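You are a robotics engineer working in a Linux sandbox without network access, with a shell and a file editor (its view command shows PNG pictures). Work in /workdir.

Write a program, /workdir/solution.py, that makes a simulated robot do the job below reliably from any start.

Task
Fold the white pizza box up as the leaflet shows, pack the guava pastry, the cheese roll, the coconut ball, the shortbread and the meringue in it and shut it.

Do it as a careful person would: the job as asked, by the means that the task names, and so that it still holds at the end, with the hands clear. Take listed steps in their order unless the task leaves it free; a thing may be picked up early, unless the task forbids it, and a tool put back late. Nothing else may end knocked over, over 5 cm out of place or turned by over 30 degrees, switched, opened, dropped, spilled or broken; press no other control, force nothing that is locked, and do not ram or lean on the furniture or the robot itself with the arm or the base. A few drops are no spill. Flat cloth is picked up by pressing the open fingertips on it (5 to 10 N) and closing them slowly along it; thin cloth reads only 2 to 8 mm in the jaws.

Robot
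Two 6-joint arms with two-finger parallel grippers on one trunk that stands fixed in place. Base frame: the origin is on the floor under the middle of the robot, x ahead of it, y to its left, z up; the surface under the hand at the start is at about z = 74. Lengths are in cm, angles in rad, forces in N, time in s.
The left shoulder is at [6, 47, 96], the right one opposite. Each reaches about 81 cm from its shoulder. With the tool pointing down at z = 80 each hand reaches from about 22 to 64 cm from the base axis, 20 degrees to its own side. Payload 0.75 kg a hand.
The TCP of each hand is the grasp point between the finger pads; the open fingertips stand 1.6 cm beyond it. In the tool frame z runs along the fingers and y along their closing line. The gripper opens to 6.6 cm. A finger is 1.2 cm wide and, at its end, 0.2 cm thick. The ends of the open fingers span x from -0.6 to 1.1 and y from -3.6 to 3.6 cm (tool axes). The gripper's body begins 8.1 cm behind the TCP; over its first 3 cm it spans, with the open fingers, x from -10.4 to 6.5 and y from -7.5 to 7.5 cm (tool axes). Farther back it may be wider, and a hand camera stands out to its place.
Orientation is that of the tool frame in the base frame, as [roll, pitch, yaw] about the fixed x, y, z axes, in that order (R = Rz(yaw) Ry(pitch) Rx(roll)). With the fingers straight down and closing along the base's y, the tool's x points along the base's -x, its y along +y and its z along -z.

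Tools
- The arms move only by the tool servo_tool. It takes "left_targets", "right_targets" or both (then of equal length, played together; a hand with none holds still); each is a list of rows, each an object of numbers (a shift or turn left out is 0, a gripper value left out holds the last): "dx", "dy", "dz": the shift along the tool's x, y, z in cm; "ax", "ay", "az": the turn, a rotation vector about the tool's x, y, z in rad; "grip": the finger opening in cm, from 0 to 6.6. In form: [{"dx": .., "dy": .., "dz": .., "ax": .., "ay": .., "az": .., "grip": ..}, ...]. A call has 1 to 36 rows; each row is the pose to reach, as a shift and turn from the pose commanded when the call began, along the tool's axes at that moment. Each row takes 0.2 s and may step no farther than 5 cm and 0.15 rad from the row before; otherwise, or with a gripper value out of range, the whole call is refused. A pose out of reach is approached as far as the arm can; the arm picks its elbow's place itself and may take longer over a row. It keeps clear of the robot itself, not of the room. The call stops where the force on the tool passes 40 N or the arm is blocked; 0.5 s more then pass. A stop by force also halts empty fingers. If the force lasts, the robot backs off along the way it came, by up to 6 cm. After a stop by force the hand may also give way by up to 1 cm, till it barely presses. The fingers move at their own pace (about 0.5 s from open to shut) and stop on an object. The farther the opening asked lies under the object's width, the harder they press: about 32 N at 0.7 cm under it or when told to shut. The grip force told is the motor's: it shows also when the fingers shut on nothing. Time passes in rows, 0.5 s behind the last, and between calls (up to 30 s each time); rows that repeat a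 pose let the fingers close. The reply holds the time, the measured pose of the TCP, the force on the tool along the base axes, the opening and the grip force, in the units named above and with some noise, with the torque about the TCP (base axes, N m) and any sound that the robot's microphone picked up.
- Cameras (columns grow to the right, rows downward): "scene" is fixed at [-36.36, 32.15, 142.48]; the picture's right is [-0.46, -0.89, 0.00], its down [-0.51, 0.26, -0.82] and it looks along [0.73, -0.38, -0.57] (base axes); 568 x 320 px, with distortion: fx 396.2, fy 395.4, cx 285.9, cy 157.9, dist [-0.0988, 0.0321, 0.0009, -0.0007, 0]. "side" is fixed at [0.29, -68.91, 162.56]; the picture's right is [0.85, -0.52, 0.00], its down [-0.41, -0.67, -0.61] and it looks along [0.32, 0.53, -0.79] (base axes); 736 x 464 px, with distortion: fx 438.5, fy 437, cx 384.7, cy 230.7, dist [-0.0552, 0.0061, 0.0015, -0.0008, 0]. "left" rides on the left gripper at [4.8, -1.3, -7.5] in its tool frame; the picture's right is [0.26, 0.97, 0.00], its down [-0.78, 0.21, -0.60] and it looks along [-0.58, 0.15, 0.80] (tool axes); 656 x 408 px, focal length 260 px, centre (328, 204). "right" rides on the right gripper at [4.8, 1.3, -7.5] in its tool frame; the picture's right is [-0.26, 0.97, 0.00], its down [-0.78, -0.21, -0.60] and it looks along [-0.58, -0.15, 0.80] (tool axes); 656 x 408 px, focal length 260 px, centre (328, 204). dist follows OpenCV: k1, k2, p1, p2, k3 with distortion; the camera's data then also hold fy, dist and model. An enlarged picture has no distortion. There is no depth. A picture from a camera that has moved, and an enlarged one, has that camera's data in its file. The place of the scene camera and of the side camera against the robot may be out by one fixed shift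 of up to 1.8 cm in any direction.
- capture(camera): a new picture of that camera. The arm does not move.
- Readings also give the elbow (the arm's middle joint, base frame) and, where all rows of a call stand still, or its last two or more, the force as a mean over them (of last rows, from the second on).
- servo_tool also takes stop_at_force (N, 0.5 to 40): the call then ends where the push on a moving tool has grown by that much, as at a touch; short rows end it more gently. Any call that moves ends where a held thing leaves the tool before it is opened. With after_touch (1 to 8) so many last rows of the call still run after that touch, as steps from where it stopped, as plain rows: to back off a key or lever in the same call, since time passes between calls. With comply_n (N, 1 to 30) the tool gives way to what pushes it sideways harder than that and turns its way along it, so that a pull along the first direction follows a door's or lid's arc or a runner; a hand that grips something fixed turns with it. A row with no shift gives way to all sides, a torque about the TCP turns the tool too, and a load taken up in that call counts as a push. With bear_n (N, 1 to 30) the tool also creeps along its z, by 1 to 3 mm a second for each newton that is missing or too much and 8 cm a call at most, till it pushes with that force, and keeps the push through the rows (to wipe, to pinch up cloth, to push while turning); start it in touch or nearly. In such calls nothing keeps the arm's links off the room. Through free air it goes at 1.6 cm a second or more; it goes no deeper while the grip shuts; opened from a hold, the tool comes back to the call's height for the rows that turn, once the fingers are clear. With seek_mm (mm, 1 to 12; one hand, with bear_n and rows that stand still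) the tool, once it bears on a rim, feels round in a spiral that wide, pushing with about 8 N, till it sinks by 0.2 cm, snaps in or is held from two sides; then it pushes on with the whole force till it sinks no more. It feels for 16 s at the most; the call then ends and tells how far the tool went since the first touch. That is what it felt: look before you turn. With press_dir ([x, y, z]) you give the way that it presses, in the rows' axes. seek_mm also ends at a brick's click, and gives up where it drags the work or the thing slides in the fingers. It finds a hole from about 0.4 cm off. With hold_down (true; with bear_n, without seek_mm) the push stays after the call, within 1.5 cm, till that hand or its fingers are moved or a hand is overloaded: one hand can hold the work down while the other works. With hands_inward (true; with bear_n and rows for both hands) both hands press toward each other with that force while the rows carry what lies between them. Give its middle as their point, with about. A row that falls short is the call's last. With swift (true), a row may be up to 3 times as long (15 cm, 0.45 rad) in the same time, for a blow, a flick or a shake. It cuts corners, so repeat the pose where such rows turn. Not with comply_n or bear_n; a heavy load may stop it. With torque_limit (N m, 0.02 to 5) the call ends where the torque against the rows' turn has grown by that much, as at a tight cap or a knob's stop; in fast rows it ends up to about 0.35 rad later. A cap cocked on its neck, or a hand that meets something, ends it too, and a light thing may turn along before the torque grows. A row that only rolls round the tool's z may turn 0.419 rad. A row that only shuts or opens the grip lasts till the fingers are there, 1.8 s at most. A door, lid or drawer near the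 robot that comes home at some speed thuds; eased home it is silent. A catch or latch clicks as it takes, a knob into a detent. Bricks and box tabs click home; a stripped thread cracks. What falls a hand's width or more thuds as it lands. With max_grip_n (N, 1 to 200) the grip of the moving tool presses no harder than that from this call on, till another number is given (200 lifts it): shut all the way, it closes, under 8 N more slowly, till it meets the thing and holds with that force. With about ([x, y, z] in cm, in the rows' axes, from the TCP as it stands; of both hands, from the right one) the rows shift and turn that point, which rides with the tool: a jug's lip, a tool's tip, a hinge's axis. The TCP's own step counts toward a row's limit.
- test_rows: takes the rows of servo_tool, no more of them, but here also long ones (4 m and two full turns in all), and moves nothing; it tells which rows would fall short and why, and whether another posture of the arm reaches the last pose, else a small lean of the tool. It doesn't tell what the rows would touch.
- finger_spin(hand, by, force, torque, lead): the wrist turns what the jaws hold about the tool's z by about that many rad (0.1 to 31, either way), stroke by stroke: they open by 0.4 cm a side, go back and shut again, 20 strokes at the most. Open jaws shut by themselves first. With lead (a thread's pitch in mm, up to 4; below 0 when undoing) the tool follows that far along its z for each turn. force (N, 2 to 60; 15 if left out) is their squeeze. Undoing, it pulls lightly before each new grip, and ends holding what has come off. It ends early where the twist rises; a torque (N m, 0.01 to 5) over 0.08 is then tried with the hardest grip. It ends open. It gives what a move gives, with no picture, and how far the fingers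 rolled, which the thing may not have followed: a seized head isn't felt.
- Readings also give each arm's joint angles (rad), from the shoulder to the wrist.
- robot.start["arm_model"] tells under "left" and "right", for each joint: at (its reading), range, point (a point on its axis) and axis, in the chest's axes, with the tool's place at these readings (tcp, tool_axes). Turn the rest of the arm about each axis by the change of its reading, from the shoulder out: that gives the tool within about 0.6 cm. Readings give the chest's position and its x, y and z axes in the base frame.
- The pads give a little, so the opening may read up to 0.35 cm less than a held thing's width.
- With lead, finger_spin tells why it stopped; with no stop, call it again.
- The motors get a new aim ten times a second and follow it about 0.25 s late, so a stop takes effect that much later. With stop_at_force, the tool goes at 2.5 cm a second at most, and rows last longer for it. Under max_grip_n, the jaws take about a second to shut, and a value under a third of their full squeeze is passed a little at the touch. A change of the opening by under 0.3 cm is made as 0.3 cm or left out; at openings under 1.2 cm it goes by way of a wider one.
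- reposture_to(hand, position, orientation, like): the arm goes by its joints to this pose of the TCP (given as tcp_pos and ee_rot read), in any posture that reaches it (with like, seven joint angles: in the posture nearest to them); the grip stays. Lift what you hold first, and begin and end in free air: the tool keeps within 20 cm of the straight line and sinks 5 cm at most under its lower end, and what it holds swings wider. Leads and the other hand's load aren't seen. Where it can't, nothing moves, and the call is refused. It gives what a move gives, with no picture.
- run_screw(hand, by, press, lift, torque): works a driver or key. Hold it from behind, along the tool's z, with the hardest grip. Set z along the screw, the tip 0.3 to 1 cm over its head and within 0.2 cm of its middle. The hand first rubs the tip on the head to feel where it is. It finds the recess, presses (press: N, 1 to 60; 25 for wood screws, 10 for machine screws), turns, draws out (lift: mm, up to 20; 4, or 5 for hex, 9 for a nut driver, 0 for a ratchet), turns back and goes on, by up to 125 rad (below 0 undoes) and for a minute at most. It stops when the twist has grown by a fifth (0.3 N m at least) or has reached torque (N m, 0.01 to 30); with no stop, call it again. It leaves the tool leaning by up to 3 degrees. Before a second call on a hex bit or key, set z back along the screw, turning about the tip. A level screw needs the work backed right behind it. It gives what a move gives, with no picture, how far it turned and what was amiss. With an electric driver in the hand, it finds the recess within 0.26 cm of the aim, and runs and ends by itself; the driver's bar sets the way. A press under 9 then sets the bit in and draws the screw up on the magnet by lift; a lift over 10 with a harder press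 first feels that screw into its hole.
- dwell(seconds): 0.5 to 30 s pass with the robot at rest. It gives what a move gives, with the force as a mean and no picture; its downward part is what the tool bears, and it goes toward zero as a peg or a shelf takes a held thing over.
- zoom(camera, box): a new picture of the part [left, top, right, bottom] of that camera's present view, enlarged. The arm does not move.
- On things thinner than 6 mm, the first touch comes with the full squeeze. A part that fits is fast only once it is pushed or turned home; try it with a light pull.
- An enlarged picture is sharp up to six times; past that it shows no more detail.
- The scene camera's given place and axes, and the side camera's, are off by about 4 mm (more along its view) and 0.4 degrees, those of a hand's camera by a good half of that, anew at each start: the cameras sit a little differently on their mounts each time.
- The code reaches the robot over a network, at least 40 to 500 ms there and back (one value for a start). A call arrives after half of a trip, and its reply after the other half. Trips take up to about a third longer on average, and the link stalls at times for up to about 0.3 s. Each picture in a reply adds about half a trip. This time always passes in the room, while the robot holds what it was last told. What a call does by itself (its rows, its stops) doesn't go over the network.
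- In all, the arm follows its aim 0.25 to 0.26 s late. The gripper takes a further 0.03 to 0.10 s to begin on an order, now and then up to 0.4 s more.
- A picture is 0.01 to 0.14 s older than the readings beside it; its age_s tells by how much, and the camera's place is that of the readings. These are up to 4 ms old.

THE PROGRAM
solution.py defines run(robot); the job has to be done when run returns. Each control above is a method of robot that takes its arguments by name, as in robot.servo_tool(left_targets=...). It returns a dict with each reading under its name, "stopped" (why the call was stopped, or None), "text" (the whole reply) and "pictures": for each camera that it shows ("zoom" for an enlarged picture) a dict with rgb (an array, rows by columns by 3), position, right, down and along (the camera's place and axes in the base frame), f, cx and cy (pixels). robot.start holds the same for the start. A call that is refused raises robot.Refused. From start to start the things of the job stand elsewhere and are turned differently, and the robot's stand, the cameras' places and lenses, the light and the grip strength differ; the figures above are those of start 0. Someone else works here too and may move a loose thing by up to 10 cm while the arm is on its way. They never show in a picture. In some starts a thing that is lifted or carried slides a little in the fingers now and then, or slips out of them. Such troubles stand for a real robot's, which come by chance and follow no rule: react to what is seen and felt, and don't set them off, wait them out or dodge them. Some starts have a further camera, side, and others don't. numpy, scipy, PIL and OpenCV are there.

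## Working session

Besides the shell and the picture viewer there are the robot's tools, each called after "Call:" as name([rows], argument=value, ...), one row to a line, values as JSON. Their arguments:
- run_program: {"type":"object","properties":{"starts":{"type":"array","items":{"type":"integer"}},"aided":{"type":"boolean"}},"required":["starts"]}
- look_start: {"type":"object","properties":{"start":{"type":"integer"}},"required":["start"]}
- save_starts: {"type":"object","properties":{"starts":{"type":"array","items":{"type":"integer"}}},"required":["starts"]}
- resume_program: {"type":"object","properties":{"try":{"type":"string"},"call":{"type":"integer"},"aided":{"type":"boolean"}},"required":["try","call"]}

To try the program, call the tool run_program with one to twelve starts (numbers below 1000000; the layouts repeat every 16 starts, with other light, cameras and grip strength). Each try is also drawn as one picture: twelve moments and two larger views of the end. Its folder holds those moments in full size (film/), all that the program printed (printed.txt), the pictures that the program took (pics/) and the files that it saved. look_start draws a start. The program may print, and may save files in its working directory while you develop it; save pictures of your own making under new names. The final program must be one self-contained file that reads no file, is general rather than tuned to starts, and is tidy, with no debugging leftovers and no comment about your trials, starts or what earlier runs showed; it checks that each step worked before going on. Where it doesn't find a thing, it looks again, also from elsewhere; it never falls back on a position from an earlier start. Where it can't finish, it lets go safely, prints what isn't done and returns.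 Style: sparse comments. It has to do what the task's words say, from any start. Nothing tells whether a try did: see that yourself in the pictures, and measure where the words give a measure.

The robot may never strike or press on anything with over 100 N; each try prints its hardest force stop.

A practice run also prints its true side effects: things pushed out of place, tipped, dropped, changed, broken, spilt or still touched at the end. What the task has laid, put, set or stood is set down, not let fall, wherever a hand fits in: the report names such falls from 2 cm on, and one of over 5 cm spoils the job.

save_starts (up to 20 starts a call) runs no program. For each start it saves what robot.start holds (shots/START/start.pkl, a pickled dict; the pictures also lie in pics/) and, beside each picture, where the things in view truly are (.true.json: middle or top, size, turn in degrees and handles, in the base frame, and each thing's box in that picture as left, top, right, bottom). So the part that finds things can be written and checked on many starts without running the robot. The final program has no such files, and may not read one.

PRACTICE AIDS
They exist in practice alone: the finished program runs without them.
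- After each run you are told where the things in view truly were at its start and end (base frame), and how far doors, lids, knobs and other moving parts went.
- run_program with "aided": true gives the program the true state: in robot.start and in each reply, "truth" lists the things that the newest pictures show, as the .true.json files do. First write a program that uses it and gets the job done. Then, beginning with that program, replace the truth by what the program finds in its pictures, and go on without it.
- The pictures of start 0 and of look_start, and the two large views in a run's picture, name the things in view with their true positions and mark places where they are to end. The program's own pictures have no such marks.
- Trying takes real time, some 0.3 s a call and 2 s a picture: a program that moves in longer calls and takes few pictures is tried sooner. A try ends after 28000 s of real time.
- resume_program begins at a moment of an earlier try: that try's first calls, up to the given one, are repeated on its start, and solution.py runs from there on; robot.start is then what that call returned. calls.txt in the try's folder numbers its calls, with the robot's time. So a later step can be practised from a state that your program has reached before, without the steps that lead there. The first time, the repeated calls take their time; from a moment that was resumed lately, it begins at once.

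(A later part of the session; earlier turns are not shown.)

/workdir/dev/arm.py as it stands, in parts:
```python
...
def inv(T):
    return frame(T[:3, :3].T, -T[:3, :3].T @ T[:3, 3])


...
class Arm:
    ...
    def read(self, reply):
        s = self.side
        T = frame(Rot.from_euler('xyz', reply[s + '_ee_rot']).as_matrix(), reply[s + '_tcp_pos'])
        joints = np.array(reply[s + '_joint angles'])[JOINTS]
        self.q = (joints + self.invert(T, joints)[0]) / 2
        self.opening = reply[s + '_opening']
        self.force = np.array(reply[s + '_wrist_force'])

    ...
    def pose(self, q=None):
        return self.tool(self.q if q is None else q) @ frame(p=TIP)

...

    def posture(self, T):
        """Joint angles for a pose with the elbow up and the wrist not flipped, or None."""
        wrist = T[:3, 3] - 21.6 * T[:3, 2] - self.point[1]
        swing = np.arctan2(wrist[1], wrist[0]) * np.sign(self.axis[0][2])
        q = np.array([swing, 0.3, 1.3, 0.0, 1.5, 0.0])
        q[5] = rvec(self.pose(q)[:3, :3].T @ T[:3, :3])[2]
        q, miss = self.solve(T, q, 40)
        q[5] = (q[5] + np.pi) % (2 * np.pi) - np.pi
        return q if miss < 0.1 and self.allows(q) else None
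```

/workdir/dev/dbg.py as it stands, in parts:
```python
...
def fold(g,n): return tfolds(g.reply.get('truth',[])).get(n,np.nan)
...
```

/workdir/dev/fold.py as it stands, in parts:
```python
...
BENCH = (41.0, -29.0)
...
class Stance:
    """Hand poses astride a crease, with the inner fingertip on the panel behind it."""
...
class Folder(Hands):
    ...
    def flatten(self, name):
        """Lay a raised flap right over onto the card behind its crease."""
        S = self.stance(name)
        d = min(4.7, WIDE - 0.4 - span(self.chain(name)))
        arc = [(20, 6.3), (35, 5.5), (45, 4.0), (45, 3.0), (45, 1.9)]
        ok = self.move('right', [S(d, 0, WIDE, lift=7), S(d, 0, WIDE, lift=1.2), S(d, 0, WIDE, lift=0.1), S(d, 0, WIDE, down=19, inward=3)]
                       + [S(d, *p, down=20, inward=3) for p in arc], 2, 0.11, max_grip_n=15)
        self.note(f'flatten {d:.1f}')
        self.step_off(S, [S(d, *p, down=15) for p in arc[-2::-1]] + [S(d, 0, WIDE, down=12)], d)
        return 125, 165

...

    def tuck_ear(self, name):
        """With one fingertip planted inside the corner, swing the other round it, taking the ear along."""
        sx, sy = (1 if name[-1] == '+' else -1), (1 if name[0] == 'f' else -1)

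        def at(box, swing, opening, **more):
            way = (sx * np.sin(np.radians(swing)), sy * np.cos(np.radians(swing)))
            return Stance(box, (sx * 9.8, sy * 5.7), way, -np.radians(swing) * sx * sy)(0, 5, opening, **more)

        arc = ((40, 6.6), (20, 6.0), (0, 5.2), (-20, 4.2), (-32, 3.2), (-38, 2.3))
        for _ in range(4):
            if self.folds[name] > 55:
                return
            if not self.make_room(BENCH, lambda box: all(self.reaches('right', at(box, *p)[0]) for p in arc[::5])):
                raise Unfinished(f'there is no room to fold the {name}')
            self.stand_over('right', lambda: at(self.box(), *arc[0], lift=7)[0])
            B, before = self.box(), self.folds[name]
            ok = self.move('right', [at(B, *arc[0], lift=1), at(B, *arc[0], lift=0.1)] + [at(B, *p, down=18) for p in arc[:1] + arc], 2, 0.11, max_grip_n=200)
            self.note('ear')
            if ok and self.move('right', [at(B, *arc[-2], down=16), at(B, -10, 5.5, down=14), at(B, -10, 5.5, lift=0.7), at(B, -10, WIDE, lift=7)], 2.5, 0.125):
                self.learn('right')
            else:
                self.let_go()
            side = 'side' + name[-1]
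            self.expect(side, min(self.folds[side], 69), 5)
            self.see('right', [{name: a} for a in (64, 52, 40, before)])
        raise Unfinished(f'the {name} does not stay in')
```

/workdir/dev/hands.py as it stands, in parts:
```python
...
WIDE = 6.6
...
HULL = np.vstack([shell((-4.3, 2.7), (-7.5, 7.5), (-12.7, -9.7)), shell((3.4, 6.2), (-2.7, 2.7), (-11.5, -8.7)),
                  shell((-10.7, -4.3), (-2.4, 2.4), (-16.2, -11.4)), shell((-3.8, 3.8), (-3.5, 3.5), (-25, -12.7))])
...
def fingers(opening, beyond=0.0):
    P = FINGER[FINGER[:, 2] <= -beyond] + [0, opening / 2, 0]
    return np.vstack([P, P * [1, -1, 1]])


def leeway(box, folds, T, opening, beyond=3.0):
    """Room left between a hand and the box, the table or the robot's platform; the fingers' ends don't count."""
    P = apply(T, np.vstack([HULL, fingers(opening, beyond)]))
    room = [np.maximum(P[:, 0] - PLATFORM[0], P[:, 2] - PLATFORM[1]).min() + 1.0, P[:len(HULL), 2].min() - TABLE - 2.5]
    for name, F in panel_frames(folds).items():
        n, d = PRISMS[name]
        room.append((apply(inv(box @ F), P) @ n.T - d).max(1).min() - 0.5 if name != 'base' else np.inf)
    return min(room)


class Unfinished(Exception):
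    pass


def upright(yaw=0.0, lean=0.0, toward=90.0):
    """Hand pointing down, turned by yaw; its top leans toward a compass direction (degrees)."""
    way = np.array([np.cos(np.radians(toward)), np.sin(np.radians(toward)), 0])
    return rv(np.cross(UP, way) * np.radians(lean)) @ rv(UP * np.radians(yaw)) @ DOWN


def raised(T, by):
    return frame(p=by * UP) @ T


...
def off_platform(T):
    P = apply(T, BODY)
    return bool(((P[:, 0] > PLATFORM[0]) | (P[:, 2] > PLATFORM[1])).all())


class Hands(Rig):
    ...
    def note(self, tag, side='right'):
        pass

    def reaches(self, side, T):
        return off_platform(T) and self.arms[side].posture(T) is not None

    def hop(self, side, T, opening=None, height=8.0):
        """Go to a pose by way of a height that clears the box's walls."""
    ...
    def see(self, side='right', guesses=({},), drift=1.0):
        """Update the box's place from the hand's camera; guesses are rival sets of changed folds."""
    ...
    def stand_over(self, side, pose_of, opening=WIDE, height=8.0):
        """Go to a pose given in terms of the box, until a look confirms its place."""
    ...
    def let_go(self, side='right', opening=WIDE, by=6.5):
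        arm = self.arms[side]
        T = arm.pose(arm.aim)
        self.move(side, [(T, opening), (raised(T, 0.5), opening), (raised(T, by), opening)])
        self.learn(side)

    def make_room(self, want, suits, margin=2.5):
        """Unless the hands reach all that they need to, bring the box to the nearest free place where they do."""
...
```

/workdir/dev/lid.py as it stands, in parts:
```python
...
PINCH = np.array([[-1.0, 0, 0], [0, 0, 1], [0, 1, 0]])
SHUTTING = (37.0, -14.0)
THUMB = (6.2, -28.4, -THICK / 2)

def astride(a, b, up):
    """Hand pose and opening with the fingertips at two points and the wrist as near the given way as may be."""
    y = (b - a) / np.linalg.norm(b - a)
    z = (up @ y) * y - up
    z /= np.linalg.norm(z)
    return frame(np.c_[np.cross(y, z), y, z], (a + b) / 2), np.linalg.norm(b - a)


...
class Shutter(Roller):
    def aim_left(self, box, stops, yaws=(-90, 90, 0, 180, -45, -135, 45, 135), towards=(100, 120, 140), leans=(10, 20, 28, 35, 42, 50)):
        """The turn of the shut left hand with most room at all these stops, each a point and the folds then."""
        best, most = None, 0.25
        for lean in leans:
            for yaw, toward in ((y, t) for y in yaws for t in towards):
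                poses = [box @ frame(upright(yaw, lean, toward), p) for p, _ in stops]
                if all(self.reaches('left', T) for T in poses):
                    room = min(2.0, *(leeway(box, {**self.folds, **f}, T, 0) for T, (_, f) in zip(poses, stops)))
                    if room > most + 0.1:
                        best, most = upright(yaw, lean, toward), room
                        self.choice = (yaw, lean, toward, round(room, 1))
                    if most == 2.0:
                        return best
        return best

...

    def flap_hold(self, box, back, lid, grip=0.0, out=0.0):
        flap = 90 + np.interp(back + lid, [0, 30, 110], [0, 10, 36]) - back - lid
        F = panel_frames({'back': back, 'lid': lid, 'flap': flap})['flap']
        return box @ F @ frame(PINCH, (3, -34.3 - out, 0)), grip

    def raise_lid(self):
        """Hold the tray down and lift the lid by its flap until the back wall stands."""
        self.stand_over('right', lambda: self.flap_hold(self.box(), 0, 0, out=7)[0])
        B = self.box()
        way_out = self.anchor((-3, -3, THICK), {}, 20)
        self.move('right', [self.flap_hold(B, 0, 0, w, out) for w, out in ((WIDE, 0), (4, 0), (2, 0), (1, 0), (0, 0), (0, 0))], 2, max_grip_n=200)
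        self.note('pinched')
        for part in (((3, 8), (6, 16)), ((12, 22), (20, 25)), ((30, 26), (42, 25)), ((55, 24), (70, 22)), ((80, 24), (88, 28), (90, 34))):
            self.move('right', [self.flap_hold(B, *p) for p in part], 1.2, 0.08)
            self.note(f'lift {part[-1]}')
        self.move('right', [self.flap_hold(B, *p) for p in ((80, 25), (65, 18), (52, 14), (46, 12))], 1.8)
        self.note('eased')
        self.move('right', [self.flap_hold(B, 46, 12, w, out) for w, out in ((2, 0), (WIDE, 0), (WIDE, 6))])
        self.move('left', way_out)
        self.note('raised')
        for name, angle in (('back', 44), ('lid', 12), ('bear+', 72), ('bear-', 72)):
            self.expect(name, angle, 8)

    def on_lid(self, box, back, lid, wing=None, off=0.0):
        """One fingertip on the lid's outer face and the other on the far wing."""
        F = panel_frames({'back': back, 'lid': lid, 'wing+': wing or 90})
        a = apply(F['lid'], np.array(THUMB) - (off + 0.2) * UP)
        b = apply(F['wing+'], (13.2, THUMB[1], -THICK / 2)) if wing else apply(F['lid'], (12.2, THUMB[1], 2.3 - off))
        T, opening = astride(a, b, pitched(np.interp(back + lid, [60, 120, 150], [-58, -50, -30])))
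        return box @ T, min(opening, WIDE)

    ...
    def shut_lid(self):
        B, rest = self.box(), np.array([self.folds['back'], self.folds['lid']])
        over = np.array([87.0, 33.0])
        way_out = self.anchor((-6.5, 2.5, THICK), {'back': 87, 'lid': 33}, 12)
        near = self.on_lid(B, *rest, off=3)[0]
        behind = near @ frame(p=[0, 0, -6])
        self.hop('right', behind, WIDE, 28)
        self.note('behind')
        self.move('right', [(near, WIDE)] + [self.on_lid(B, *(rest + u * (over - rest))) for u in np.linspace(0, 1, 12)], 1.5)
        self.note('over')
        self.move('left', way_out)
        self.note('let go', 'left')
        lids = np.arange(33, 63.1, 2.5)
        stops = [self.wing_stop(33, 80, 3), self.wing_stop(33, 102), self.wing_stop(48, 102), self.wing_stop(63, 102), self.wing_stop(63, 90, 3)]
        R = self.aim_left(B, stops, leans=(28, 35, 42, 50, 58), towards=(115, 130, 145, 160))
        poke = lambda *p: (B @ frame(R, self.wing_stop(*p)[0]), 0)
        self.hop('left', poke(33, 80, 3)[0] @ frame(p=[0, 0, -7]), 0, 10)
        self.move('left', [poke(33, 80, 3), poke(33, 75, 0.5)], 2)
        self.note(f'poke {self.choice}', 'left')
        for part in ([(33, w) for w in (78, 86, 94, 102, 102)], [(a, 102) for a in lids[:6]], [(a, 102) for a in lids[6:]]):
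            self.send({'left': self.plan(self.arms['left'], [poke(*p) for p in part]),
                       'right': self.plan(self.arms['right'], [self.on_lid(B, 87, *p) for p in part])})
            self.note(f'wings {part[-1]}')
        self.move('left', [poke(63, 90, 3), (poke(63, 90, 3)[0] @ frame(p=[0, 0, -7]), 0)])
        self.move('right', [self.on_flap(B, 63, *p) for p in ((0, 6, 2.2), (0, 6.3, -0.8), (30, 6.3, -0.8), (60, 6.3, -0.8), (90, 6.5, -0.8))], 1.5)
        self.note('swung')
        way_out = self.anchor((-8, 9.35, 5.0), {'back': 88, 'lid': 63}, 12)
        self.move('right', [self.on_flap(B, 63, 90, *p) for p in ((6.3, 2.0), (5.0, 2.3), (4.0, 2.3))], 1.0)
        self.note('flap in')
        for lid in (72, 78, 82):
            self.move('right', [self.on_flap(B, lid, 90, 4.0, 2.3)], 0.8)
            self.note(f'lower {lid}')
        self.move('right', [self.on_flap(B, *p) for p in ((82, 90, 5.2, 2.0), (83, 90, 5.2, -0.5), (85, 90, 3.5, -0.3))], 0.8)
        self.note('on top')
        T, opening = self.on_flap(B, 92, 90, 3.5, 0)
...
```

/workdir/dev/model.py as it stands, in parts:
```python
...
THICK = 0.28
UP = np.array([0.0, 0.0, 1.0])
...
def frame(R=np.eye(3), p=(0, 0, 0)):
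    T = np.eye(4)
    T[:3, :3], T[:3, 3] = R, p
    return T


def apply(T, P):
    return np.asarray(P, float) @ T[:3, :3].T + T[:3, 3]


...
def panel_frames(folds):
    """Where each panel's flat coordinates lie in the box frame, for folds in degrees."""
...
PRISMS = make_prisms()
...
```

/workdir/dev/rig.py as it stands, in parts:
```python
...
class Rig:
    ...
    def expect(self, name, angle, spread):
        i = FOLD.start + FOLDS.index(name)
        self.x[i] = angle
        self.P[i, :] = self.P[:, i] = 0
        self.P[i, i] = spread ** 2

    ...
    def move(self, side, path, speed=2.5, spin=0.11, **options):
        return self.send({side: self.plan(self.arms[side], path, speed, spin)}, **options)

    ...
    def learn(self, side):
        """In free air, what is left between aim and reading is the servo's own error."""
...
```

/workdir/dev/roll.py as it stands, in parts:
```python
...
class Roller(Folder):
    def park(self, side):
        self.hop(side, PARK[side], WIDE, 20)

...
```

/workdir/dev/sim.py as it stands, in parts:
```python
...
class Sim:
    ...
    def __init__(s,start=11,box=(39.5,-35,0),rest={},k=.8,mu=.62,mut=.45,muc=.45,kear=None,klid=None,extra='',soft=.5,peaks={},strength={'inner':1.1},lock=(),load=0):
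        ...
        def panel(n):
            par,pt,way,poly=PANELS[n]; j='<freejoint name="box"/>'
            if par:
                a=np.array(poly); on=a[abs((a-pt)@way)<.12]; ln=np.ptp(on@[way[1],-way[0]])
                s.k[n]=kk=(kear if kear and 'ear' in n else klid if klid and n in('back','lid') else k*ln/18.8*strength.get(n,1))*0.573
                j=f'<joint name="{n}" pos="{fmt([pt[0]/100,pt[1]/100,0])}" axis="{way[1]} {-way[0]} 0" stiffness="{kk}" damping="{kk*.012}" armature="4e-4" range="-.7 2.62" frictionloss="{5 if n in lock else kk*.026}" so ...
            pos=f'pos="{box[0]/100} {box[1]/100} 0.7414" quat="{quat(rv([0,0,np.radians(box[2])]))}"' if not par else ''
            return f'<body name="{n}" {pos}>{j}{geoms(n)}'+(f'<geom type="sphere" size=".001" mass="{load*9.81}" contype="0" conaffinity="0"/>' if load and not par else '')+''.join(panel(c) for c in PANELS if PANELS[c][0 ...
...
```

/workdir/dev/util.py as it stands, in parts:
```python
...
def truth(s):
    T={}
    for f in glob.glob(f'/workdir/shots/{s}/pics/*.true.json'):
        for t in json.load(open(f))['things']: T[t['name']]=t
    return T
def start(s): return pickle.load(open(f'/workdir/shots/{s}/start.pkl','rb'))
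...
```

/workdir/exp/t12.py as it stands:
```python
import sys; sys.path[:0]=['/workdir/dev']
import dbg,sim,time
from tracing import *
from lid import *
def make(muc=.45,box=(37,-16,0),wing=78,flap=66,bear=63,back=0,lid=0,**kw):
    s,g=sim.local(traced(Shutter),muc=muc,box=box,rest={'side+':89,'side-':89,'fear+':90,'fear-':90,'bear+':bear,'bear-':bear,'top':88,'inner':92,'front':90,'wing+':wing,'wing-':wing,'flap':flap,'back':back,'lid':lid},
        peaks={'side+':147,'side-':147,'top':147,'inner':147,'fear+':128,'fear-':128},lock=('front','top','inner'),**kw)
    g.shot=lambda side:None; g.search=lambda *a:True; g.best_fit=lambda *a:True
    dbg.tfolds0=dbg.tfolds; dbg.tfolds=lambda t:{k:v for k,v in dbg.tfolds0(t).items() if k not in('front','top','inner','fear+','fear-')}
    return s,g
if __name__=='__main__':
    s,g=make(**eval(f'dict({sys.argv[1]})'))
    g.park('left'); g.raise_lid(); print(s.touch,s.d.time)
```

View /workdir/lay.png

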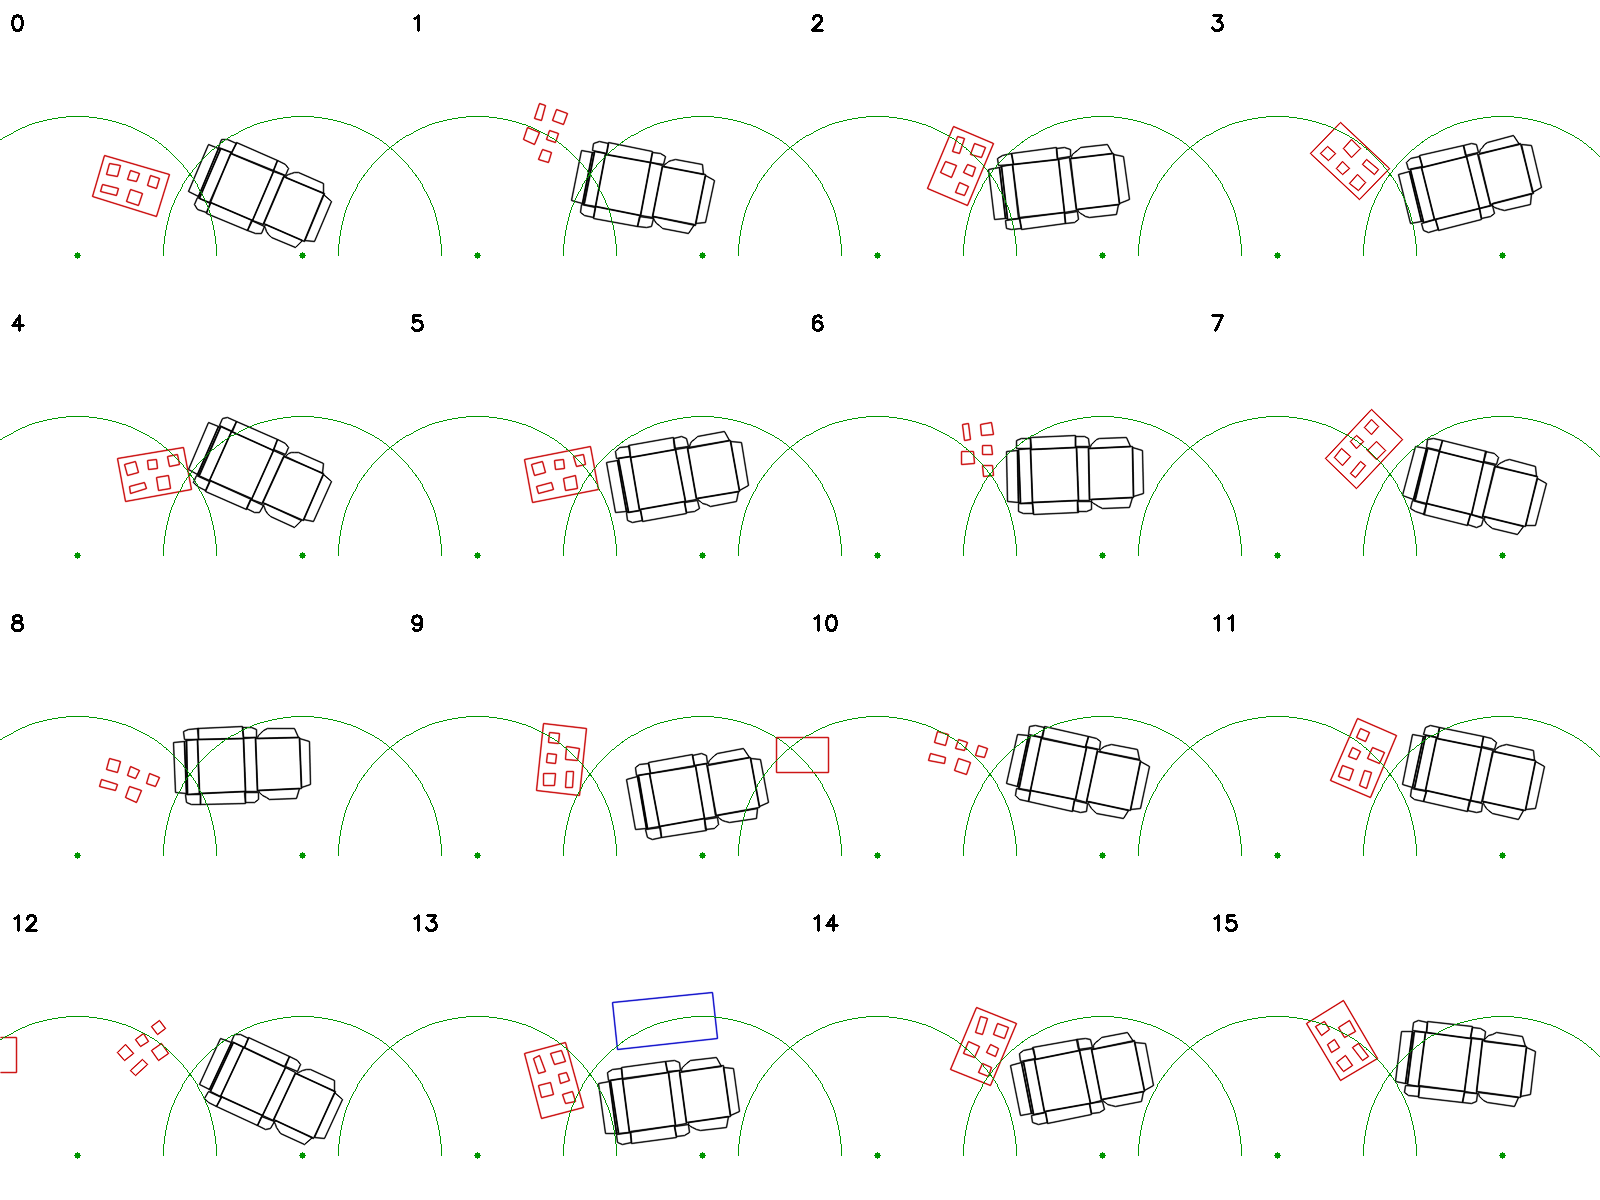

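```bash
cd /workdir/dev; python3 - <<'E'
from util import *
for s in range(16):
    T=truth(s); print(s,[(n[:4],*np.round(T[n]['centre'][:2]).astype(int).tolist()) for n in('guava pastry','cheese roll','coconut ball','shortbread','meringue') if n in T],'side' in start(s)['pictures'])
E
```

```text
0 [('guav', 42, 32), ('chee', 33, 34), ('coco', 39, 24), ('shor', 30, 23), ('meri', 37, 15)] True
1 [('guav', 64, 12), ('chee', 66, 21), ('coco', 56, 16), ('shor', 56, 24), ('meri', 48, 19)] True
2 [('guav', 50, 5), ('chee', 52, 13), ('coco', 42, 8), ('shor', 42, 17), ('meri', 34, 12)] True
3 [('guav', 36, 13), ('chee', 43, 8), ('coco', 42, 20), ('shor', 50, 16), ('meri', 48, 26)] True
4 [('guav', 42, 24), ('chee', 34, 22), ('coco', 44, 16), ('shor', 36, 11), ('meri', 46, 7)] True
5 [('guav', 42, 21), ('chee', 34, 19), ('coco', 44, 13), ('shor', 36, 8), ('meri', 46, 4)] True
6 [('guav', 59, 1), ('chee', 58, 10), ('coco', 50, 1), ('shor', 47, 9), ('meri', 41, 1)] True
7 [('guav', 47, 20), ('chee', 42, 13), ('coco', 53, 14), ('shor', 50, 6), ('meri', 60, 8)] True
8 [('guav', 44, 32), ('chee', 35, 34), ('coco', 40, 24), ('shor', 32, 24), ('meri', 37, 16)] True
9 [('guav', 38, 17), ('chee', 38, 8), ('coco', 46, 16), ('shor', 48, 7), ('meri', 55, 15)] True
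10 [('guav', 55, 20), ('chee', 46, 22), ('coco', 52, 12), ('shor', 43, 12), ('meri', 49, 4)] True
11 [('guav', 40, 18), ('chee', 38, 10), ('coco', 48, 15), ('shor', 48, 6), ('meri', 56, 11)] True
12 [('guav', 49, 27), ('chee', 43, 21), ('coco', 54, 20), ('shor', 49, 13), ('meri', 59, 13)] True
13 [('guav', 47, 13), ('chee', 44, 21), ('coco', 38, 11), ('shor', 33, 18), ('meri', 30, 9)] True
14 [('guav', 58, -4), ('chee', 60, 4), ('coco', 50, -1), ('shor', 50, 8), ('meri', 42, 2)] True
15 [('guav', 44, 19), ('chee', 49, 12), ('coco', 52, 24), ('shor', 59, 18), ('meri', 59, 28)] True
```

```bash
cd /workdir; python3 - <<'E'
p='/workdir/dev/hands.py'; s=open(p).read()
a=s.index('def leeway'); b=s.index('class Unfinished')
s=s[:a]+'''def leeway(folds, T, opening, beyond=3.0):
    """Room between the box or the table and a hand posed in the box's frame; the fingers' ends don't count."""
    P = apply(T, np.vstack([HULL, fingers(opening, beyond)]))
    room = [P[:len(HULL), 2].min() - 2.5]
    for name, F in list(panel_frames(folds).items())[1:]:
        n, d = PRISMS[name]
        room.append((apply(inv(F), P) @ n.T - d).max(1).min() - 0.4)
    return min(room)


'''+s[b:]
open(p,'w').write(s)
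p='/workdir/dev/lid.py'; s=open(p).read()
a=s.index('    def aim_left'); b=s.index('    def flap_hold')
s=s[:a]+'''    def roomy(self, stops, leans, towards, yaws=range(-135, 181, 45)):
        """Turns of a shut hand that clear the box at all these stops, each a point and the folds then; best first."""
        found = []
        for turn in ((y, k, t) for k in leans for t in towards for y in yaws):
            room = 1.5
            for p, folds in stops:
                room = min(room, leeway({**self.folds, **folds}, frame(upright(*turn), p), 0)) if room > 0.1 else 0
            if room > 0.1:
                found.append((0.01 * turn[1] - room, turn))
        return [turn for _, turn in sorted(found)]

    def aim_left(self, box, stops, turns):
        """The first of these turns in which the left hand reaches all the stops."""
        arm = self.arms['left']
        for turn in turns:
            poses = [box @ frame(upright(*turn), p) for p, _ in stops]
            if all(off_platform(T) and arm.spans(T) for T in poses) and all(arm.posture(T) is not None for T in poses):
                self.choice = turn
                return upright(*turn)
        return None

    def anchorage(self, point, folds):
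        stops = [(np.array(point) + step, folds) for step in ((0, 0, 0.2), (0, 0.5, 6.5 - 0.7 * point[2]), (0, 7, 8 - 0.7 * point[2]))]
        return stops, self.roomy(stops, (12, 20, 26, 31, 36), (100, 115), (-90, 90, 0))

    def anchor(self, stops, turns, force=15.0):
        """Hold the tray down with the left hand's shut fingertips; gives the way out again."""
        B = self.box()
        R = self.aim_left(B, stops, turns)
        if R is None:
            raise Unfinished('the left hand cannot hold the box')
        way = [B @ frame(R, p) for p, _ in stops]
        self.hop('left', way[2], 0, 11)
        self.move('left', [(way[1], 0), (raised(way[0], 1), 0), (way[0], 0), (way[0], 0, np.r_[-force * UP, 0, 0, 0])], 2)
        self.note(f'anchor {self.choice}', 'left')
        return [(T, 0) for T in way]

'''+s[b:]
s=s.replace("way_out = self.anchor((-3, -3, THICK), {}, 20)","way_out = self.anchor(*hold, 20)")
s=s.replace("""        self.stand_over('right', lambda: self.flap_hold(self.box(), 0, 0, out=7)[0])
""","""        hold = self.anchorage((-3, -1, THICK), {})
        if not self.make_room(PACKING, lambda box: self.aim_left(box, *hold) is not None):
            raise Unfinished('there is no room to raise the lid')
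        self.stand_over('right', lambda: self.flap_hold(self.box(), 0, 0, out=7)[0])
""")
s=s.replace("SHUTTING = (37.0, -14.0)","PACKING, SHUTTING = (32.0, -12.0), (37.0, -14.0)\nRIM = (-8, 9.2, 4.95)")
s=s.replace("self.anchor((-6.5, 2.5, THICK), {'back': 87, 'lid': 33}, 12)","self.anchor(*self.anchorage(RIM, {'back': 87, 'lid': 33}), 12)")
s=s.replace("self.anchor((-8, 9.35, 5.0), {'back': 88, 'lid': 63}, 12)","self.anchor(*self.anchorage(RIM, {'back': 88, 'lid': 63}), 12)")
s=s.replace("R = self.aim_left(B, stops, leans=(28, 35, 42, 50, 58), towards=(115, 130, 145, 160))","R = self.aim_left(B, stops, self.roomy(stops, (28, 35, 42, 50), (115, 130, 145)))")
open(p,'w').write(s)
p='/workdir/dev/arm.py'; s=open(p).read()
s=s.replace('''    def posture(self, T):''','''    def spans(self, T):
        """A quick test of whether the wrist would lie within the arm's length."""
        return np.linalg.norm(T[:3, 3] - 21.6 * T[:3, 2] - self.point[1]) < 61.5

    def posture(self, T):''')
s=s.replace('''        wrist = T[:3, 3] - 21.6 * T[:3, 2] - self.point[1]
''','''        if not self.spans(T):
            return None
        wrist = T[:3, 3] - 21.6 * T[:3, 2] - self.point[1]
''')
open(p,'w').write(s)
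E
cd exp; python3 - <<'E'
from t12 import *
s,g=make(); a=g.arms['left']
for q2 in(0,.2,.36,.5):
    q=np.array([0,.8,q2,0,1.2,0]); T=a.pose(q); print(q2,np.linalg.norm(T[:3,3]-21.6*T[:3,2]-a.point[1]))
print(a.range)
E
cd ..; python3 exp/t12.py "box=(32,-16,0)" 2>&1 | cut -c1-230
```

```text
0 60.00044975606683
0.2 60.28097831157291
0.36 60.07176711859895
0.5 59.573462523908326
[[-3.05  3.05]
 [-1.82  1.22]
 [ 0.03  3.11]
 [-3.05  3.05]
 [-1.83  2.2 ]
 [-3.05  3.05]]
anchor (90, 26, 100) #4 t13 l (-3.0 -1.0 0.5) (-3.0 -1.0 0.5) e(-0.0 0.0 0.0) F(3 -7 23) w-0.02/0 box(32.0 -16.0 0.0 0.0 0.0) flap=66 side+=89 side-=89 bear+=63 bear-=63 wing+=78 wing-=78
pinched   #5 t16 r (3.0 -32.8 1.7) (3.0 -33.1 1.7) e(0.0 -0.1 0.0) F(3 -1 8) w0.28/13 box(32.0 -16.0 -0.0 0.0 0.0) flap=85 side+=89 side-=89 bear+=63 bear-=63 wing+=78 wing-=78
lift (6, 16) #6 t18 r (3.0 -31.2 9.1) (3.0 -31.5 9.1) e(-0.0 -0.1 0.1) F(-2 -2 -8) w0.28/13 box(32.0 -16.0 -0.0 0.0 0.0) back=7 lid=15 flap=71 side+=89 side-=89 bear+=63 bear-=63 wing+=78 wing-=78
lift (20, 25) #7 t20 r (2.9 -26.1 16.1) (2.9 -26.3 16.1) e(-0.1 0.5 -0.1) F(0 1 -12) w0.28/13 box(32.0 -16.0 -0.2 0.0 0.0) back=7 lid=42 flap=50 side+=89 side-=89 bear+=63 bear-=63 wing+=78 wing-=78
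lift (42, 25) #8 t23 r (2.6 -19.3 20.9) (2.6 -19.5 21.0) e(-0.4 0.4 -0.7) F(-9 -5 -12) w0.27/12 box(31.8 -16.4 -0.7 0.5 2.0) back=7 lid=64 flap=33 side+=89 side-=89 bear+=63 bear-=63 wing+=78 wing-=78
lift (70, 22) #9 t25 r (3.1 -10.2 23.3) (3.1 -10.5 23.4) e(0.1 -0.5 -0.9) F(-8 -14 -15) w0.27/12 box(32.1 -16.6 0.1 1.3 8.0) back=7 lid=86 flap=24 side+=89 side-=89 bear+=63 bear-=63 wing+=78 wing-=78
lift (90, 34) #10 t28 r (4.9 -0.4 20.2) (4.9 -0.8 20.4) e(1.9 -2.1 -1.0) F(-8 -29 -15) w0.39/18 box(33.9 -15.3 8.1 1.4 7.0) back=7 lid=112 flap=4 side+=88 side-=88 bear+=64 bear-=64 wing+=68 wing-=68
eased     #11 t32 r (2.5 -21.4 20.0) (2.5 -21.7 20.1) e(-0.5 0.7 -0.5) F(9 10 -6) w0.28/13 box(31.8 -16.3 -0.9 0.1 0.0) back=7 lid=59 flap=36 side+=89 side-=89 bear+=64 bear-=64 wing+=68 wing-=68
raised    #13 t36 r (3.0 -17.0 25.4) (3.0 -23.3 27.5) e(0.0 0.1 0.2) F(0 -1 -7) w6.60/0 box(31.8 -16.3 -1.0 0.0 0.0) lid=36 flap=58 side+=89 side-=89 bear+=62 bear-=62 wing+=68 wing-=68
{} 35.7000000000075
```

```bash
cd /workdir; (python3 exp/t12.py "box=(32,-16,0),bear=78" 2>&1 | cut -c1-210 | grep -E "lift|raised" > /tmp/a.txt &  python3 exp/t12.py "box=(32,-16,0),bear=78,muc=.3" 2>&1 | cut -c1-210 | grep -E "lift|raised" > /tmp/b.txt; wait); cat /tmp/a.txt /tmp/b.txt | sed 's/ r (.*) e(/ e(/'; grep -E "^(tilt|close|up|ear)" runs/037_start3/log.txt | tail -22 | sed 's/ r (.*) e(/ e(/' | cut -c1-200
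```

```text
lift (6, 16) #6 t18 e(-0.0 -0.2 0.1) F(-3 -2 -8) w0.27/13 box(32.0 -16.0 -0.0 0.0 0.0) back=10 lid=10 flap=73 side+=89 side-=89 bear+=78 bear-=78 wing+=78 wing-=78
lift (20, 25) #7 t20 e(-0.0 0.2 0.0) F(-0 -1 -9) w0.27/13 box(32.0 -16.0 -0.0 0.0 0.0) back=16 lid=30 flap=57 side+=89 side-=89 bear+=78 bear-=78 wing+=78 wing-=78
lift (42, 25) #8 t23 e(-0.4 0.5 -0.7) F(-9 -5 -13) w0.27/13 box(31.8 -16.2 -0.9 0.1 0.0) back=19 lid=53 flap=34 side+=88 side-=88 bear+=79 bear-=79 wing+=78 wing-=78
lift (70, 22) #9 t25 e(-0.0 -0.0 -0.4) F(-9 -12 -9) w0.28/13 box(31.9 -16.1 0.2 0.0 0.0) back=59 lid=35 flap=32 side+=89 side-=89 bear+=87 bear-=87 wing+=78 wing-=78
lift (90, 34) #10 t28 e(-0.1 -0.1 -0.1) F(-13 -22 -6) w0.28/13 box(31.9 -16.1 0.2 0.0 0.0) back=84 lid=41 flap=7 side+=89 side-=89 bear+=89 bear-=89 wing+=78 wing-=78
raised    #13 t36 e(0.0 0.1 0.2) F(0 -1 -7) w6.60/0 box(31.9 -16.1 0.2 0.0 0.0) back=26 lid=24 flap=54 side+=89 side-=89 bear+=83 bear-=83 wing+=78 wing-=78
lift (6, 16) #6 t18 e(-0.0 -0.2 0.1) F(-3 -2 -8) w0.27/13 box(32.0 -16.0 -0.0 0.0 0.0) back=10 lid=10 flap=73 side+=89 side-=89 bear+=78 bear-=78 wing+=78 wing-=78
lift (20, 25) #7 t20 e(-0.0 0.2 0.0) F(-0 -1 -9) w0.27/13 box(32.0 -16.0 -0.0 0.0 0.0) back=16 lid=30 flap=57 side+=89 side-=89 bear+=78 bear-=78 wing+=78 wing-=78
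lift (42, 25) #8 t23 e(-0.2 0.2 -0.1) F(-11 -7 -5) w0.27/13 box(31.9 -16.1 -0.4 0.0 0.0) back=36 lid=32 flap=45 side+=89 side-=89 bear+=85 bear-=85 wing+=78 wing-=78
lift (70, 22) #9 t25 e(-0.1 0.0 -0.2) F(-10 -12 -6) w0.28/13 box(31.9 -16.1 -0.4 0.0 0.0) back=65 lid=28 flap=33 side+=89 side-=89 bear+=88 bear-=88 wing+=78 wing-=78
lift (90, 34) #10 t28 e(-0.0 -0.0 0.1) F(-13 -21 -5) w0.28/13 box(31.9 -16.1 -0.4 0.0 0.0) back=90 lid=33 flap=8 side+=89 side-=89 bear+=90 bear-=90 wing+=78 wing-=78
raised    #13 t36 e(0.0 0.1 0.2) F(0 -1 -7) w6.60/0 box(31.9 -16.1 -0.3 0.0 0.0) back=27 lid=10 flap=55 side+=89 side-=89 bear+=83 bear-=83 wing+=78 wing-=78
tilt      #183 t432 e(-0.2 -0.8 -0.5) F(1 4 14) w2.67/0 box(41.8 -26.4 -4.0 0.1 0.0) inner=14 top=85 fear+=62 fear-=66 side+=66 side-=71 bear+=65
up        #184 t434 e(-0.0 -0.1 -0.0) F(-0 1 -2) w6.59/0 box(41.8 -26.7 -4.0 0.1 0.0) inner=4 top=42 fear+=62 fear-=66 side+=66 side-=71 bear+=65
up        #188 t448 e(0.0 0.1 0.0) F(1 -1 -4) w6.59/0 box(41.8 -26.9 -4.0 0.1 0.0) inner=4 top=65 fear+=62 fear-=67 side+=67 side-=71 bear+=65 bear-=62
up        #192 t461 e(0.0 0.0 0.1) F(1 -0 -4) w6.59/0 box(41.7 -27.0 -4.0 0.1 0.0) inner=4 top=75 fear+=62 fear-=67 side+=69 side-=71 bear+=65 bear-=62
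close     #198 t470 e(-0.1 -0.3 -0.1) F(1 4 30) w5.67/6 box(41.7 -27.0 -4.0 0.1 0.0) top=87 inner=4 fear+=62 fear-=67 side+=69 side-=71 bear+=65
tilt      #199 t473 e(-0.2 0.1 -0.1) F(3 8 14) w5.32/5 box(41.8 -27.1 -4.0 0.0 0.0) front=27 inner=4 top=89 fear+=64 fear-=67 side+=69 side-=71 bear+=65
tilt      #200 t476 e(-0.3 0.3 -0.1) F(1 6 23) w4.62/3 box(41.7 -27.4 -4.0 0.0 0.0) front=47 top=91 fear+=81 fear-=79 side+=69 side-=71 bear+=65
up        #201 t481 e(-0.1 -0.1 -0.1) F(1 0 -4) w6.43/0 box(41.7 -27.6 -4.0 0.1 0.0) inner=4 top=76 front=18 fear+=62 fear-=67 side+=71 side-=72 bear+=65 bear-=62
close     #205 t490 e(-0.1 -0.0 -0.1) F(2 7 29) w5.97/5 box(41.7 -27.7 -4.0 0.0 0.0) front=21 top=75 inner=4 fear-=67 fear+=62 side-=72 side+=71 bear+=65
tilt      #206 t493 e(-0.2 0.0 -0.1) F(4 8 14) w5.08/5 box(41.6 -27.9 -4.0 0.0 0.0) front=54 top=75 inner=3 fear-=75 fear+=75 side-=70 side+=70 bear+=65
tilt      #207 t496 e(-0.3 0.2 -0.2) F(2 6 19) w4.10/6 box(41.6 -28.2 -4.0 0.0 0.0) front=74 top=70 inner=2 fear-=93 fear+=94 side-=70 side+=70 bear+=65
up        #208 t501 e(-0.0 0.0 0.0) F(1 -0 -3) w6.56/0 box(41.6 -28.7 -4.0 0.1 0.0) inner=2 top=70 front=36 fear+=62 fear-=67 side+=70 side-=70 bear+=65 bear-=62
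close     #212 t509 e(-0.1 -0.5 -0.1) F(-3 3 34) w5.24/4 box(41.6 -28.7 -4.0 0.0 0.0) front=49 top=70 inner=2 fear+=70 fear-=71 side+=68 side-=70 bear+=65
tilt      #213 t511 e(-0.1 -0.5 -0.4) F(3 4 13) w3.00/5 box(41.6 -28.7 -4.0 0.0 0.0) front=99 top=57 fear+=130 fear-=134 side+=71 side-=72 bear+=65
tilt      #214 t514 e(-0.2 0.2 0.0) F(-0 3 24) w2.62/6 box(41.6 -28.7 -4.0 0.0 0.0) front=116 top=53 fear+=155 fear-=155 side+=54 side-=54 bear+=65
up        #215 t519 e(0.0 -0.0 0.0) F(-0 -0 -4) w6.59/0 box(41.7 -29.1 -4.0 0.0 0.0) top=59 front=61 fear+=84 fear-=85 side+=65 side-=63 bear+=65 bear-=62
tilted    #243 t597 e(0.1 -0.2 -0.2) F(1 2 20) w5.13/0 box(34.9 -20.4 2.0 0.0 0.0) fear+=99 front=91 top=59 side+=83 fear-=112 side-=73 bear+=65
close 2.4 #256 t628 e(0.2 0.1 0.3) F(-4 -6 2) w2.62/12 box(34.1 -19.7 -5.0 0.3 1.0) fear+=90 inner=61 front=89 top=97 fear-=90 side+=92 side-=91 bear+=65 bear-=62
close 1.8 #257 t629 e(-0.0 0.1 0.1) F(4 5 0) w2.51/30 box(34.2 -19.7 -3.0 0.1 1.0) fear+=90 inner=62 front=89 top=97 fear-=90 side+=91 side-=91 bear+=65
close 1.4 #258 t630 e(-0.0 0.1 0.1) F(5 4 0) w2.48/29 box(34.3 -19.6 -2.0 0.2 1.0) fear+=90 inner=64 front=89 top=96 fear-=90 side+=91 side-=91 bear+=65
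close 1.1 #259 t631 e(0.1 -0.0 0.1) F(4 2 0) w2.48/29 box(34.4 -19.5 -3.0 0.2 1.0) fear+=90 inner=65 front=89 top=95 fear-=90 side+=91 side-=91 bear+=65
close 0.9 #260 t632 e(0.1 0.0 0.2) F(5 5 1) w2.46/28 box(34.4 -19.4 -2.0 0.2 1.0) fear+=90 inner=66 front=89 top=94 fear-=90 side+=90 side-=90 bear+=65
```

```bash
cd /workdir; cp dev/lid.py bak/lid_poke.py; python3 - <<'E'
p='/workdir/dev/lid.py'; s=open(p).read()
a=s.index('    def on_lid')
s=s[:a]+'''    def behind_lid(self, box, back, lid, off=0.0):
        """The shut fingertips on the lid's outer face."""
        pitch = np.interp(back + lid, [70, 120, 150], [62, 52, 30])
        F = panel_frames({'back': back, 'lid': lid})['lid']
        return box @ frame(upright(0, pitch, -90), apply(F, np.array(THUMB) - (off + 0.15) * UP)), 0.0

    def on_flap(self, box, lid, reach, depth):
        """One fingertip stays on the lid, the other lies this far ahead of it and this far under the lid's face."""
        F = panel_frames({'back': 88, 'lid': lid})['lid']
        a = np.array(THUMB) - 0.1 * UP
        T, opening = astride(apply(F, a), apply(F, a + [0, -reach, depth]), -F[:3, 2])
        return box @ T, min(opening, WIDE)

    def shut_lid(self):
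        B, rest = self.box(), np.array([self.folds['back'], self.folds['lid']])
        over = np.array([88.0, 33.0])
        way_out = self.anchor(*self.anchorage(RIM, {'back': 88, 'lid': 63}), 14)
        near = self.behind_lid(B, *rest, off=3)[0]
        self.hop('right', near @ frame(p=[0, 0, -4]), 0, 28)
        self.note('behind')
        self.move('right', [(near, 0)] + [self.behind_lid(B, *(rest + u * (over - rest))) for u in np.linspace(0, 1, 12)], 1.5)
        self.note('over')
        for lid in (42, 52, 63):
            self.move('right', [self.behind_lid(B, 88, lid)], 0.7)
            self.note(f'wings {lid}')
        self.move('right', [self.on_flap(B, 63, *p) for p in ((1.5, -0.1), (3, -0.3), (5, -0.5), (6.5, -0.5), (6.3, 2.0), (5.0, 2.3), (4.0, 2.3))], 1.0)
        self.note('flap in')
        for lid in (72, 78, 82):
            self.move('right', [self.on_flap(B, lid, 4.0, 2.3)], 0.8)
            self.note(f'lower {lid}')
        self.move('right', [self.on_flap(B, *p) for p in ((82, 5.2, 2.0), (83, 5.2, -0.5), (85, 3.5, -0.3))], 0.8)
        self.note('on top')
        T, opening = self.on_flap(B, 91, 3.5, 0)
        self.move('right', [(T, opening)] + [(T, opening, np.r_[-10 * UP, 0, 0, 0])] * 3, 0.6)
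        self.note('pressed')
        self.move('right', [(T, opening)] + [(raised(T, by), opening) for by in (1, 2, 3)], 0.6)
        self.note('eased')
        self.move('right', [(raised(T, 12), WIDE)], 1.5)
        self.move('left', way_out)
        self.note('shut')
'''
s=s.replace("THUMB = (6.2,","THUMB = (4.0,")
s=s.replace('''    def roomy(''','''    def press_ear(self, name):
        """Bend a back ear as far as it goes, or the back wall would jam under it."""
        arc = ((35, 6.4), (35, 5.0), (41, 3.7), (55, 3.0), (68, 2.8), (85, 2.9), (92, 3.0))
        self.swing_ear(name, (4.6, 7.0), arc, arc[-2:0:-1] + ((35, 6.0),), (84, 76, 68))

    def roomy(''')
open(p,'w').write(s)
p='/workdir/dev/fold.py'; s=open(p).read()
a=s.index('    def tuck_ear')
s=s[:a]+'''    def swing_ear(self, name, pivot, arc, back, rests):
        """With one fingertip planted inside the corner, swing the other round it, taking the ear along."""
        sx, sy = (1 if name[-1] == '+' else -1), (1 if name[0] == 'f' else -1)

        def at(box, swing, opening, **more):
            way = (sx * np.sin(np.radians(swing)), sy * np.cos(np.radians(swing)))
            return Stance(box, (sx * pivot[0], sy * pivot[1]), way, -np.radians(swing) * sx * sy)(0, 5, opening, **more)

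        if not self.make_room(BENCH, lambda box: all(self.reaches('right', at(box, *p)[0]) for p in (arc[0], arc[-1]))):
            raise Unfinished(f'there is no room to fold the {name}')
        self.stand_over('right', lambda: at(self.box(), *arc[0], lift=7)[0])
        B, before = self.box(), self.folds[name]
        ok = self.move('right', [at(B, *arc[0], lift=1), at(B, *arc[0], lift=0.1)] + [at(B, *p, down=18) for p in arc[:1] + arc],
                       2, 0.11, max_grip_n=200)
        self.note('ear')
        if ok and self.move('right', [at(B, *p, down=15) for p in back] + [at(B, *back[-1], lift=0.7), at(B, back[-1][0], WIDE, lift=7)], 2.5, 0.125):
            self.learn('right')
        else:
            self.let_go()
        side = 'side' + name[-1]
        if self.folds['inner'] + self.folds['top'] < 160:
            self.expect(side, min(self.folds[side], 69), 5)
        self.see('right', [{name: a} for a in (*rests, before)])

    def tuck_ear(self, name):
        arc = ((40, 6.6), (20, 6.0), (0, 5.2), (-20, 4.2), (-32, 3.2), (-38, 2.3))
        for _ in range(5):
            if self.folds[name] > 55:
                return
            self.swing_ear(name, (9.8, 5.7), arc, (arc[-2], (-10, 5.5)), (64, 52, 40))
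        raise Unfinished(f'the {name} does not stay in')
'''
s=s.replace("(45, 3.0), (45, 1.9)]","(45, 3.0), (45, 1.9 if name == 'top' else 1.5)]")
open(p,'w').write(s)
p='/workdir/exp/t12.py'; s=open(p).read()
s=s.replace("g.park('left'); g.raise_lid(); print(s.touch,s.d.time)","g.park('left'); exec(sys.argv[2]); print(s.touch,s.d.time)")
s=s.replace("'fear-':128}","'fear-':128,**peaks}").replace("lid=0,**kw","lid=0,peaks={},**kw")
open(p,'w').write(s)
E
sed -i 's/range="-.7 2.62"/range="-.7 2.7"/' dev/sim.py
(python3 exp/t12.py "box=(37,-20,0)" "g.press_ear('bear+');g.press_ear('bear-');g.hop('right',g.lookout('wing-'));g.flatten('wing-');g.note('up')" 2>&1 | cut -c1-250 > /tmp/a.txt &  python3 exp/t12.py "box=(32,-16,0),bear=84,wing=84,back=40,lid=12,load=.1,peaks={'back':90,'lid':35}" "g.see();g.shut_lid()" 2>&1 | cut -c1-250 > /tmp/b.txt; wait); cat /tmp/a.txt /tmp/b.txt | sed 's/ r (.*) e(/ e(/'
```

```text
ear       #3 t10 e(-0.0 -0.0 -0.0) F(10 6 13) w2.97/0 box(37.0 -20.0 0.0 0.0 0.0) flap=66 side+=89 side-=89 bear+=153 bear-=63 wing+=78 wing-=78
ear       #6 t21 e(-0.6 -0.3 0.0) F(2 2 23) w2.84/0 box(36.8 -20.2 0.1 0.0 0.0) flap=65 side+=89 side-=89 bear+=73 bear-=155 wing+=78 wing-=78
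flatten 4.7 #9 t34 e(-0.6 -0.0 0.0) F(-19 -0 28) w1.57/3 box(37.1 -20.0 0.5 0.0 0.0) flap=65 side+=89 side-=89 bear+=73 bear-=68 wing+=78 wing-=156
up        #10 t38 e(0.0 0.0 0.0) F(1 -1 -10) w6.60/0 box(37.1 -20.0 0.5 0.0 0.0) flap=65 side+=89 side-=89 bear+=73 bear-=68 wing+=77 wing-=80
{} 37.70000000000284
Traceback (most recent call last):
  File "/workdir/exp/t12.py", line 13, in <module>
    g.park('left'); exec(sys.argv[2]); print(s.touch,s.d.time)
                    ~~~~^^^^^^^^^^^^^
  File "<string>", line 1, in <module>
  File "/workdir/dev/lid.py", line 106, in shut_lid
    way_out = self.anchor(*self.anchorage(RIM, {'back': 88, 'lid': 63}), 14)
  File "/workdir/dev/lid.py", line 57, in anchor
    raise Unfinished('the left hand cannot hold the box')
hands.Unfinished: the left hand cannot hold the box
```

```bash
cd /workdir; sed -i 's/self.roomy(stops, (12, 20, 26, 31, 36), (100, 115), (-90, 90, 0))/self.roomy(stops, (12, 20, 26, 31, 36, 42, 48), (90, 105, 120), (-90, 90, 0))/' dev/lid.py
(python3 exp/t12.py "box=(37,-20,0)" "
L=[]; s.hook=lambda s:L.append((round(s.d.time,1),round(s.folds()['bear-']),[c for c in s.contacts(.05) if 'bear-' in c]))
g.press_ear('bear-')
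for l in L[-75::3]: print(l)" 2>&1 | cut -c1-250 > /tmp/a.txt &  python3 exp/t12.py "box=(32,-16,0),bear=84,wing=84,back=40,lid=12,load=.1,peaks={'back':90,'lid':35}" "g.see();g.shut_lid()" 2>&1 | cut -c1-250 > /tmp/b.txt; wait); cat /tmp/a.txt /tmp/b.txt | sed 's/ r (.*) e(/ e(/'
```

```text
ear       #3 t9 e(-0.6 -0.3 0.0) F(2 2 21) w2.87/0 box(36.8 -20.2 0.1 0.0 0.0) flap=66 side+=89 side-=89 bear+=63 bear-=155 wing+=78 wing-=78
(5.5, 63, [])
(5.8, 63, [])
(6.1, 72, [])
(6.4, 100, [('bear-', 'rightf-1', np.float64(0.9))])
(6.7, 110, [('bear-', 'rightf-1', np.float64(0.8))])
(7.0, 118, [('bear-', 'rightf-1', np.float64(1.6))])
(7.3, 125, [('bear-', 'rightf-1', np.float64(2.2))])
(7.6, 135, [])
(7.9, 145, [('bear-', 'rightf-1', np.float64(2.8))])
(8.2, 153, [('bear-', 'rightf-1', np.float64(2.7))])
(8.5, 155, [('bear-', 'rightf-1', np.float64(5.7))])
(8.8, 155, [('bear-', 'rightf-1', np.float64(2.1))])
(9.1, 155, [('bear-', 'rightf-1', np.float64(2.0))])
(9.4, 153, [('bear-', 'rightf-1', np.float64(3.2))])
(9.7, 146, [])
(10.0, 136, [('bear-', 'rightf-1', np.float64(2.5))])
(10.3, 121, [('bear-', 'rightf-1', np.float64(1.6))])
(10.6, 108, [('bear-', 'rightf-1', np.float64(0.9))])
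(10.9, 83, [])
(11.2, 69, [])
(11.5, 69, [])
(11.8, 69, [])
(12.1, 69, [])
(12.4, 69, [])
(12.7, 69, [])
{} 12.89999999999829
Traceback (most recent call last):
  File "/workdir/exp/t12.py", line 13, in <module>
    g.park('left'); exec(sys.argv[2]); print(s.touch,s.d.time)
                    ~~~~^^^^^^^^^^^^^
  File "<string>", line 1, in <module>
  File "/workdir/dev/lid.py", line 106, in shut_lid
    way_out = self.anchor(*self.anchorage(RIM, {'back': 88, 'lid': 63}), 14)
  File "/workdir/dev/lid.py", line 57, in anchor
    raise Unfinished('the left hand cannot hold the box')
hands.Unfinished: the left hand cannot hold the box
```

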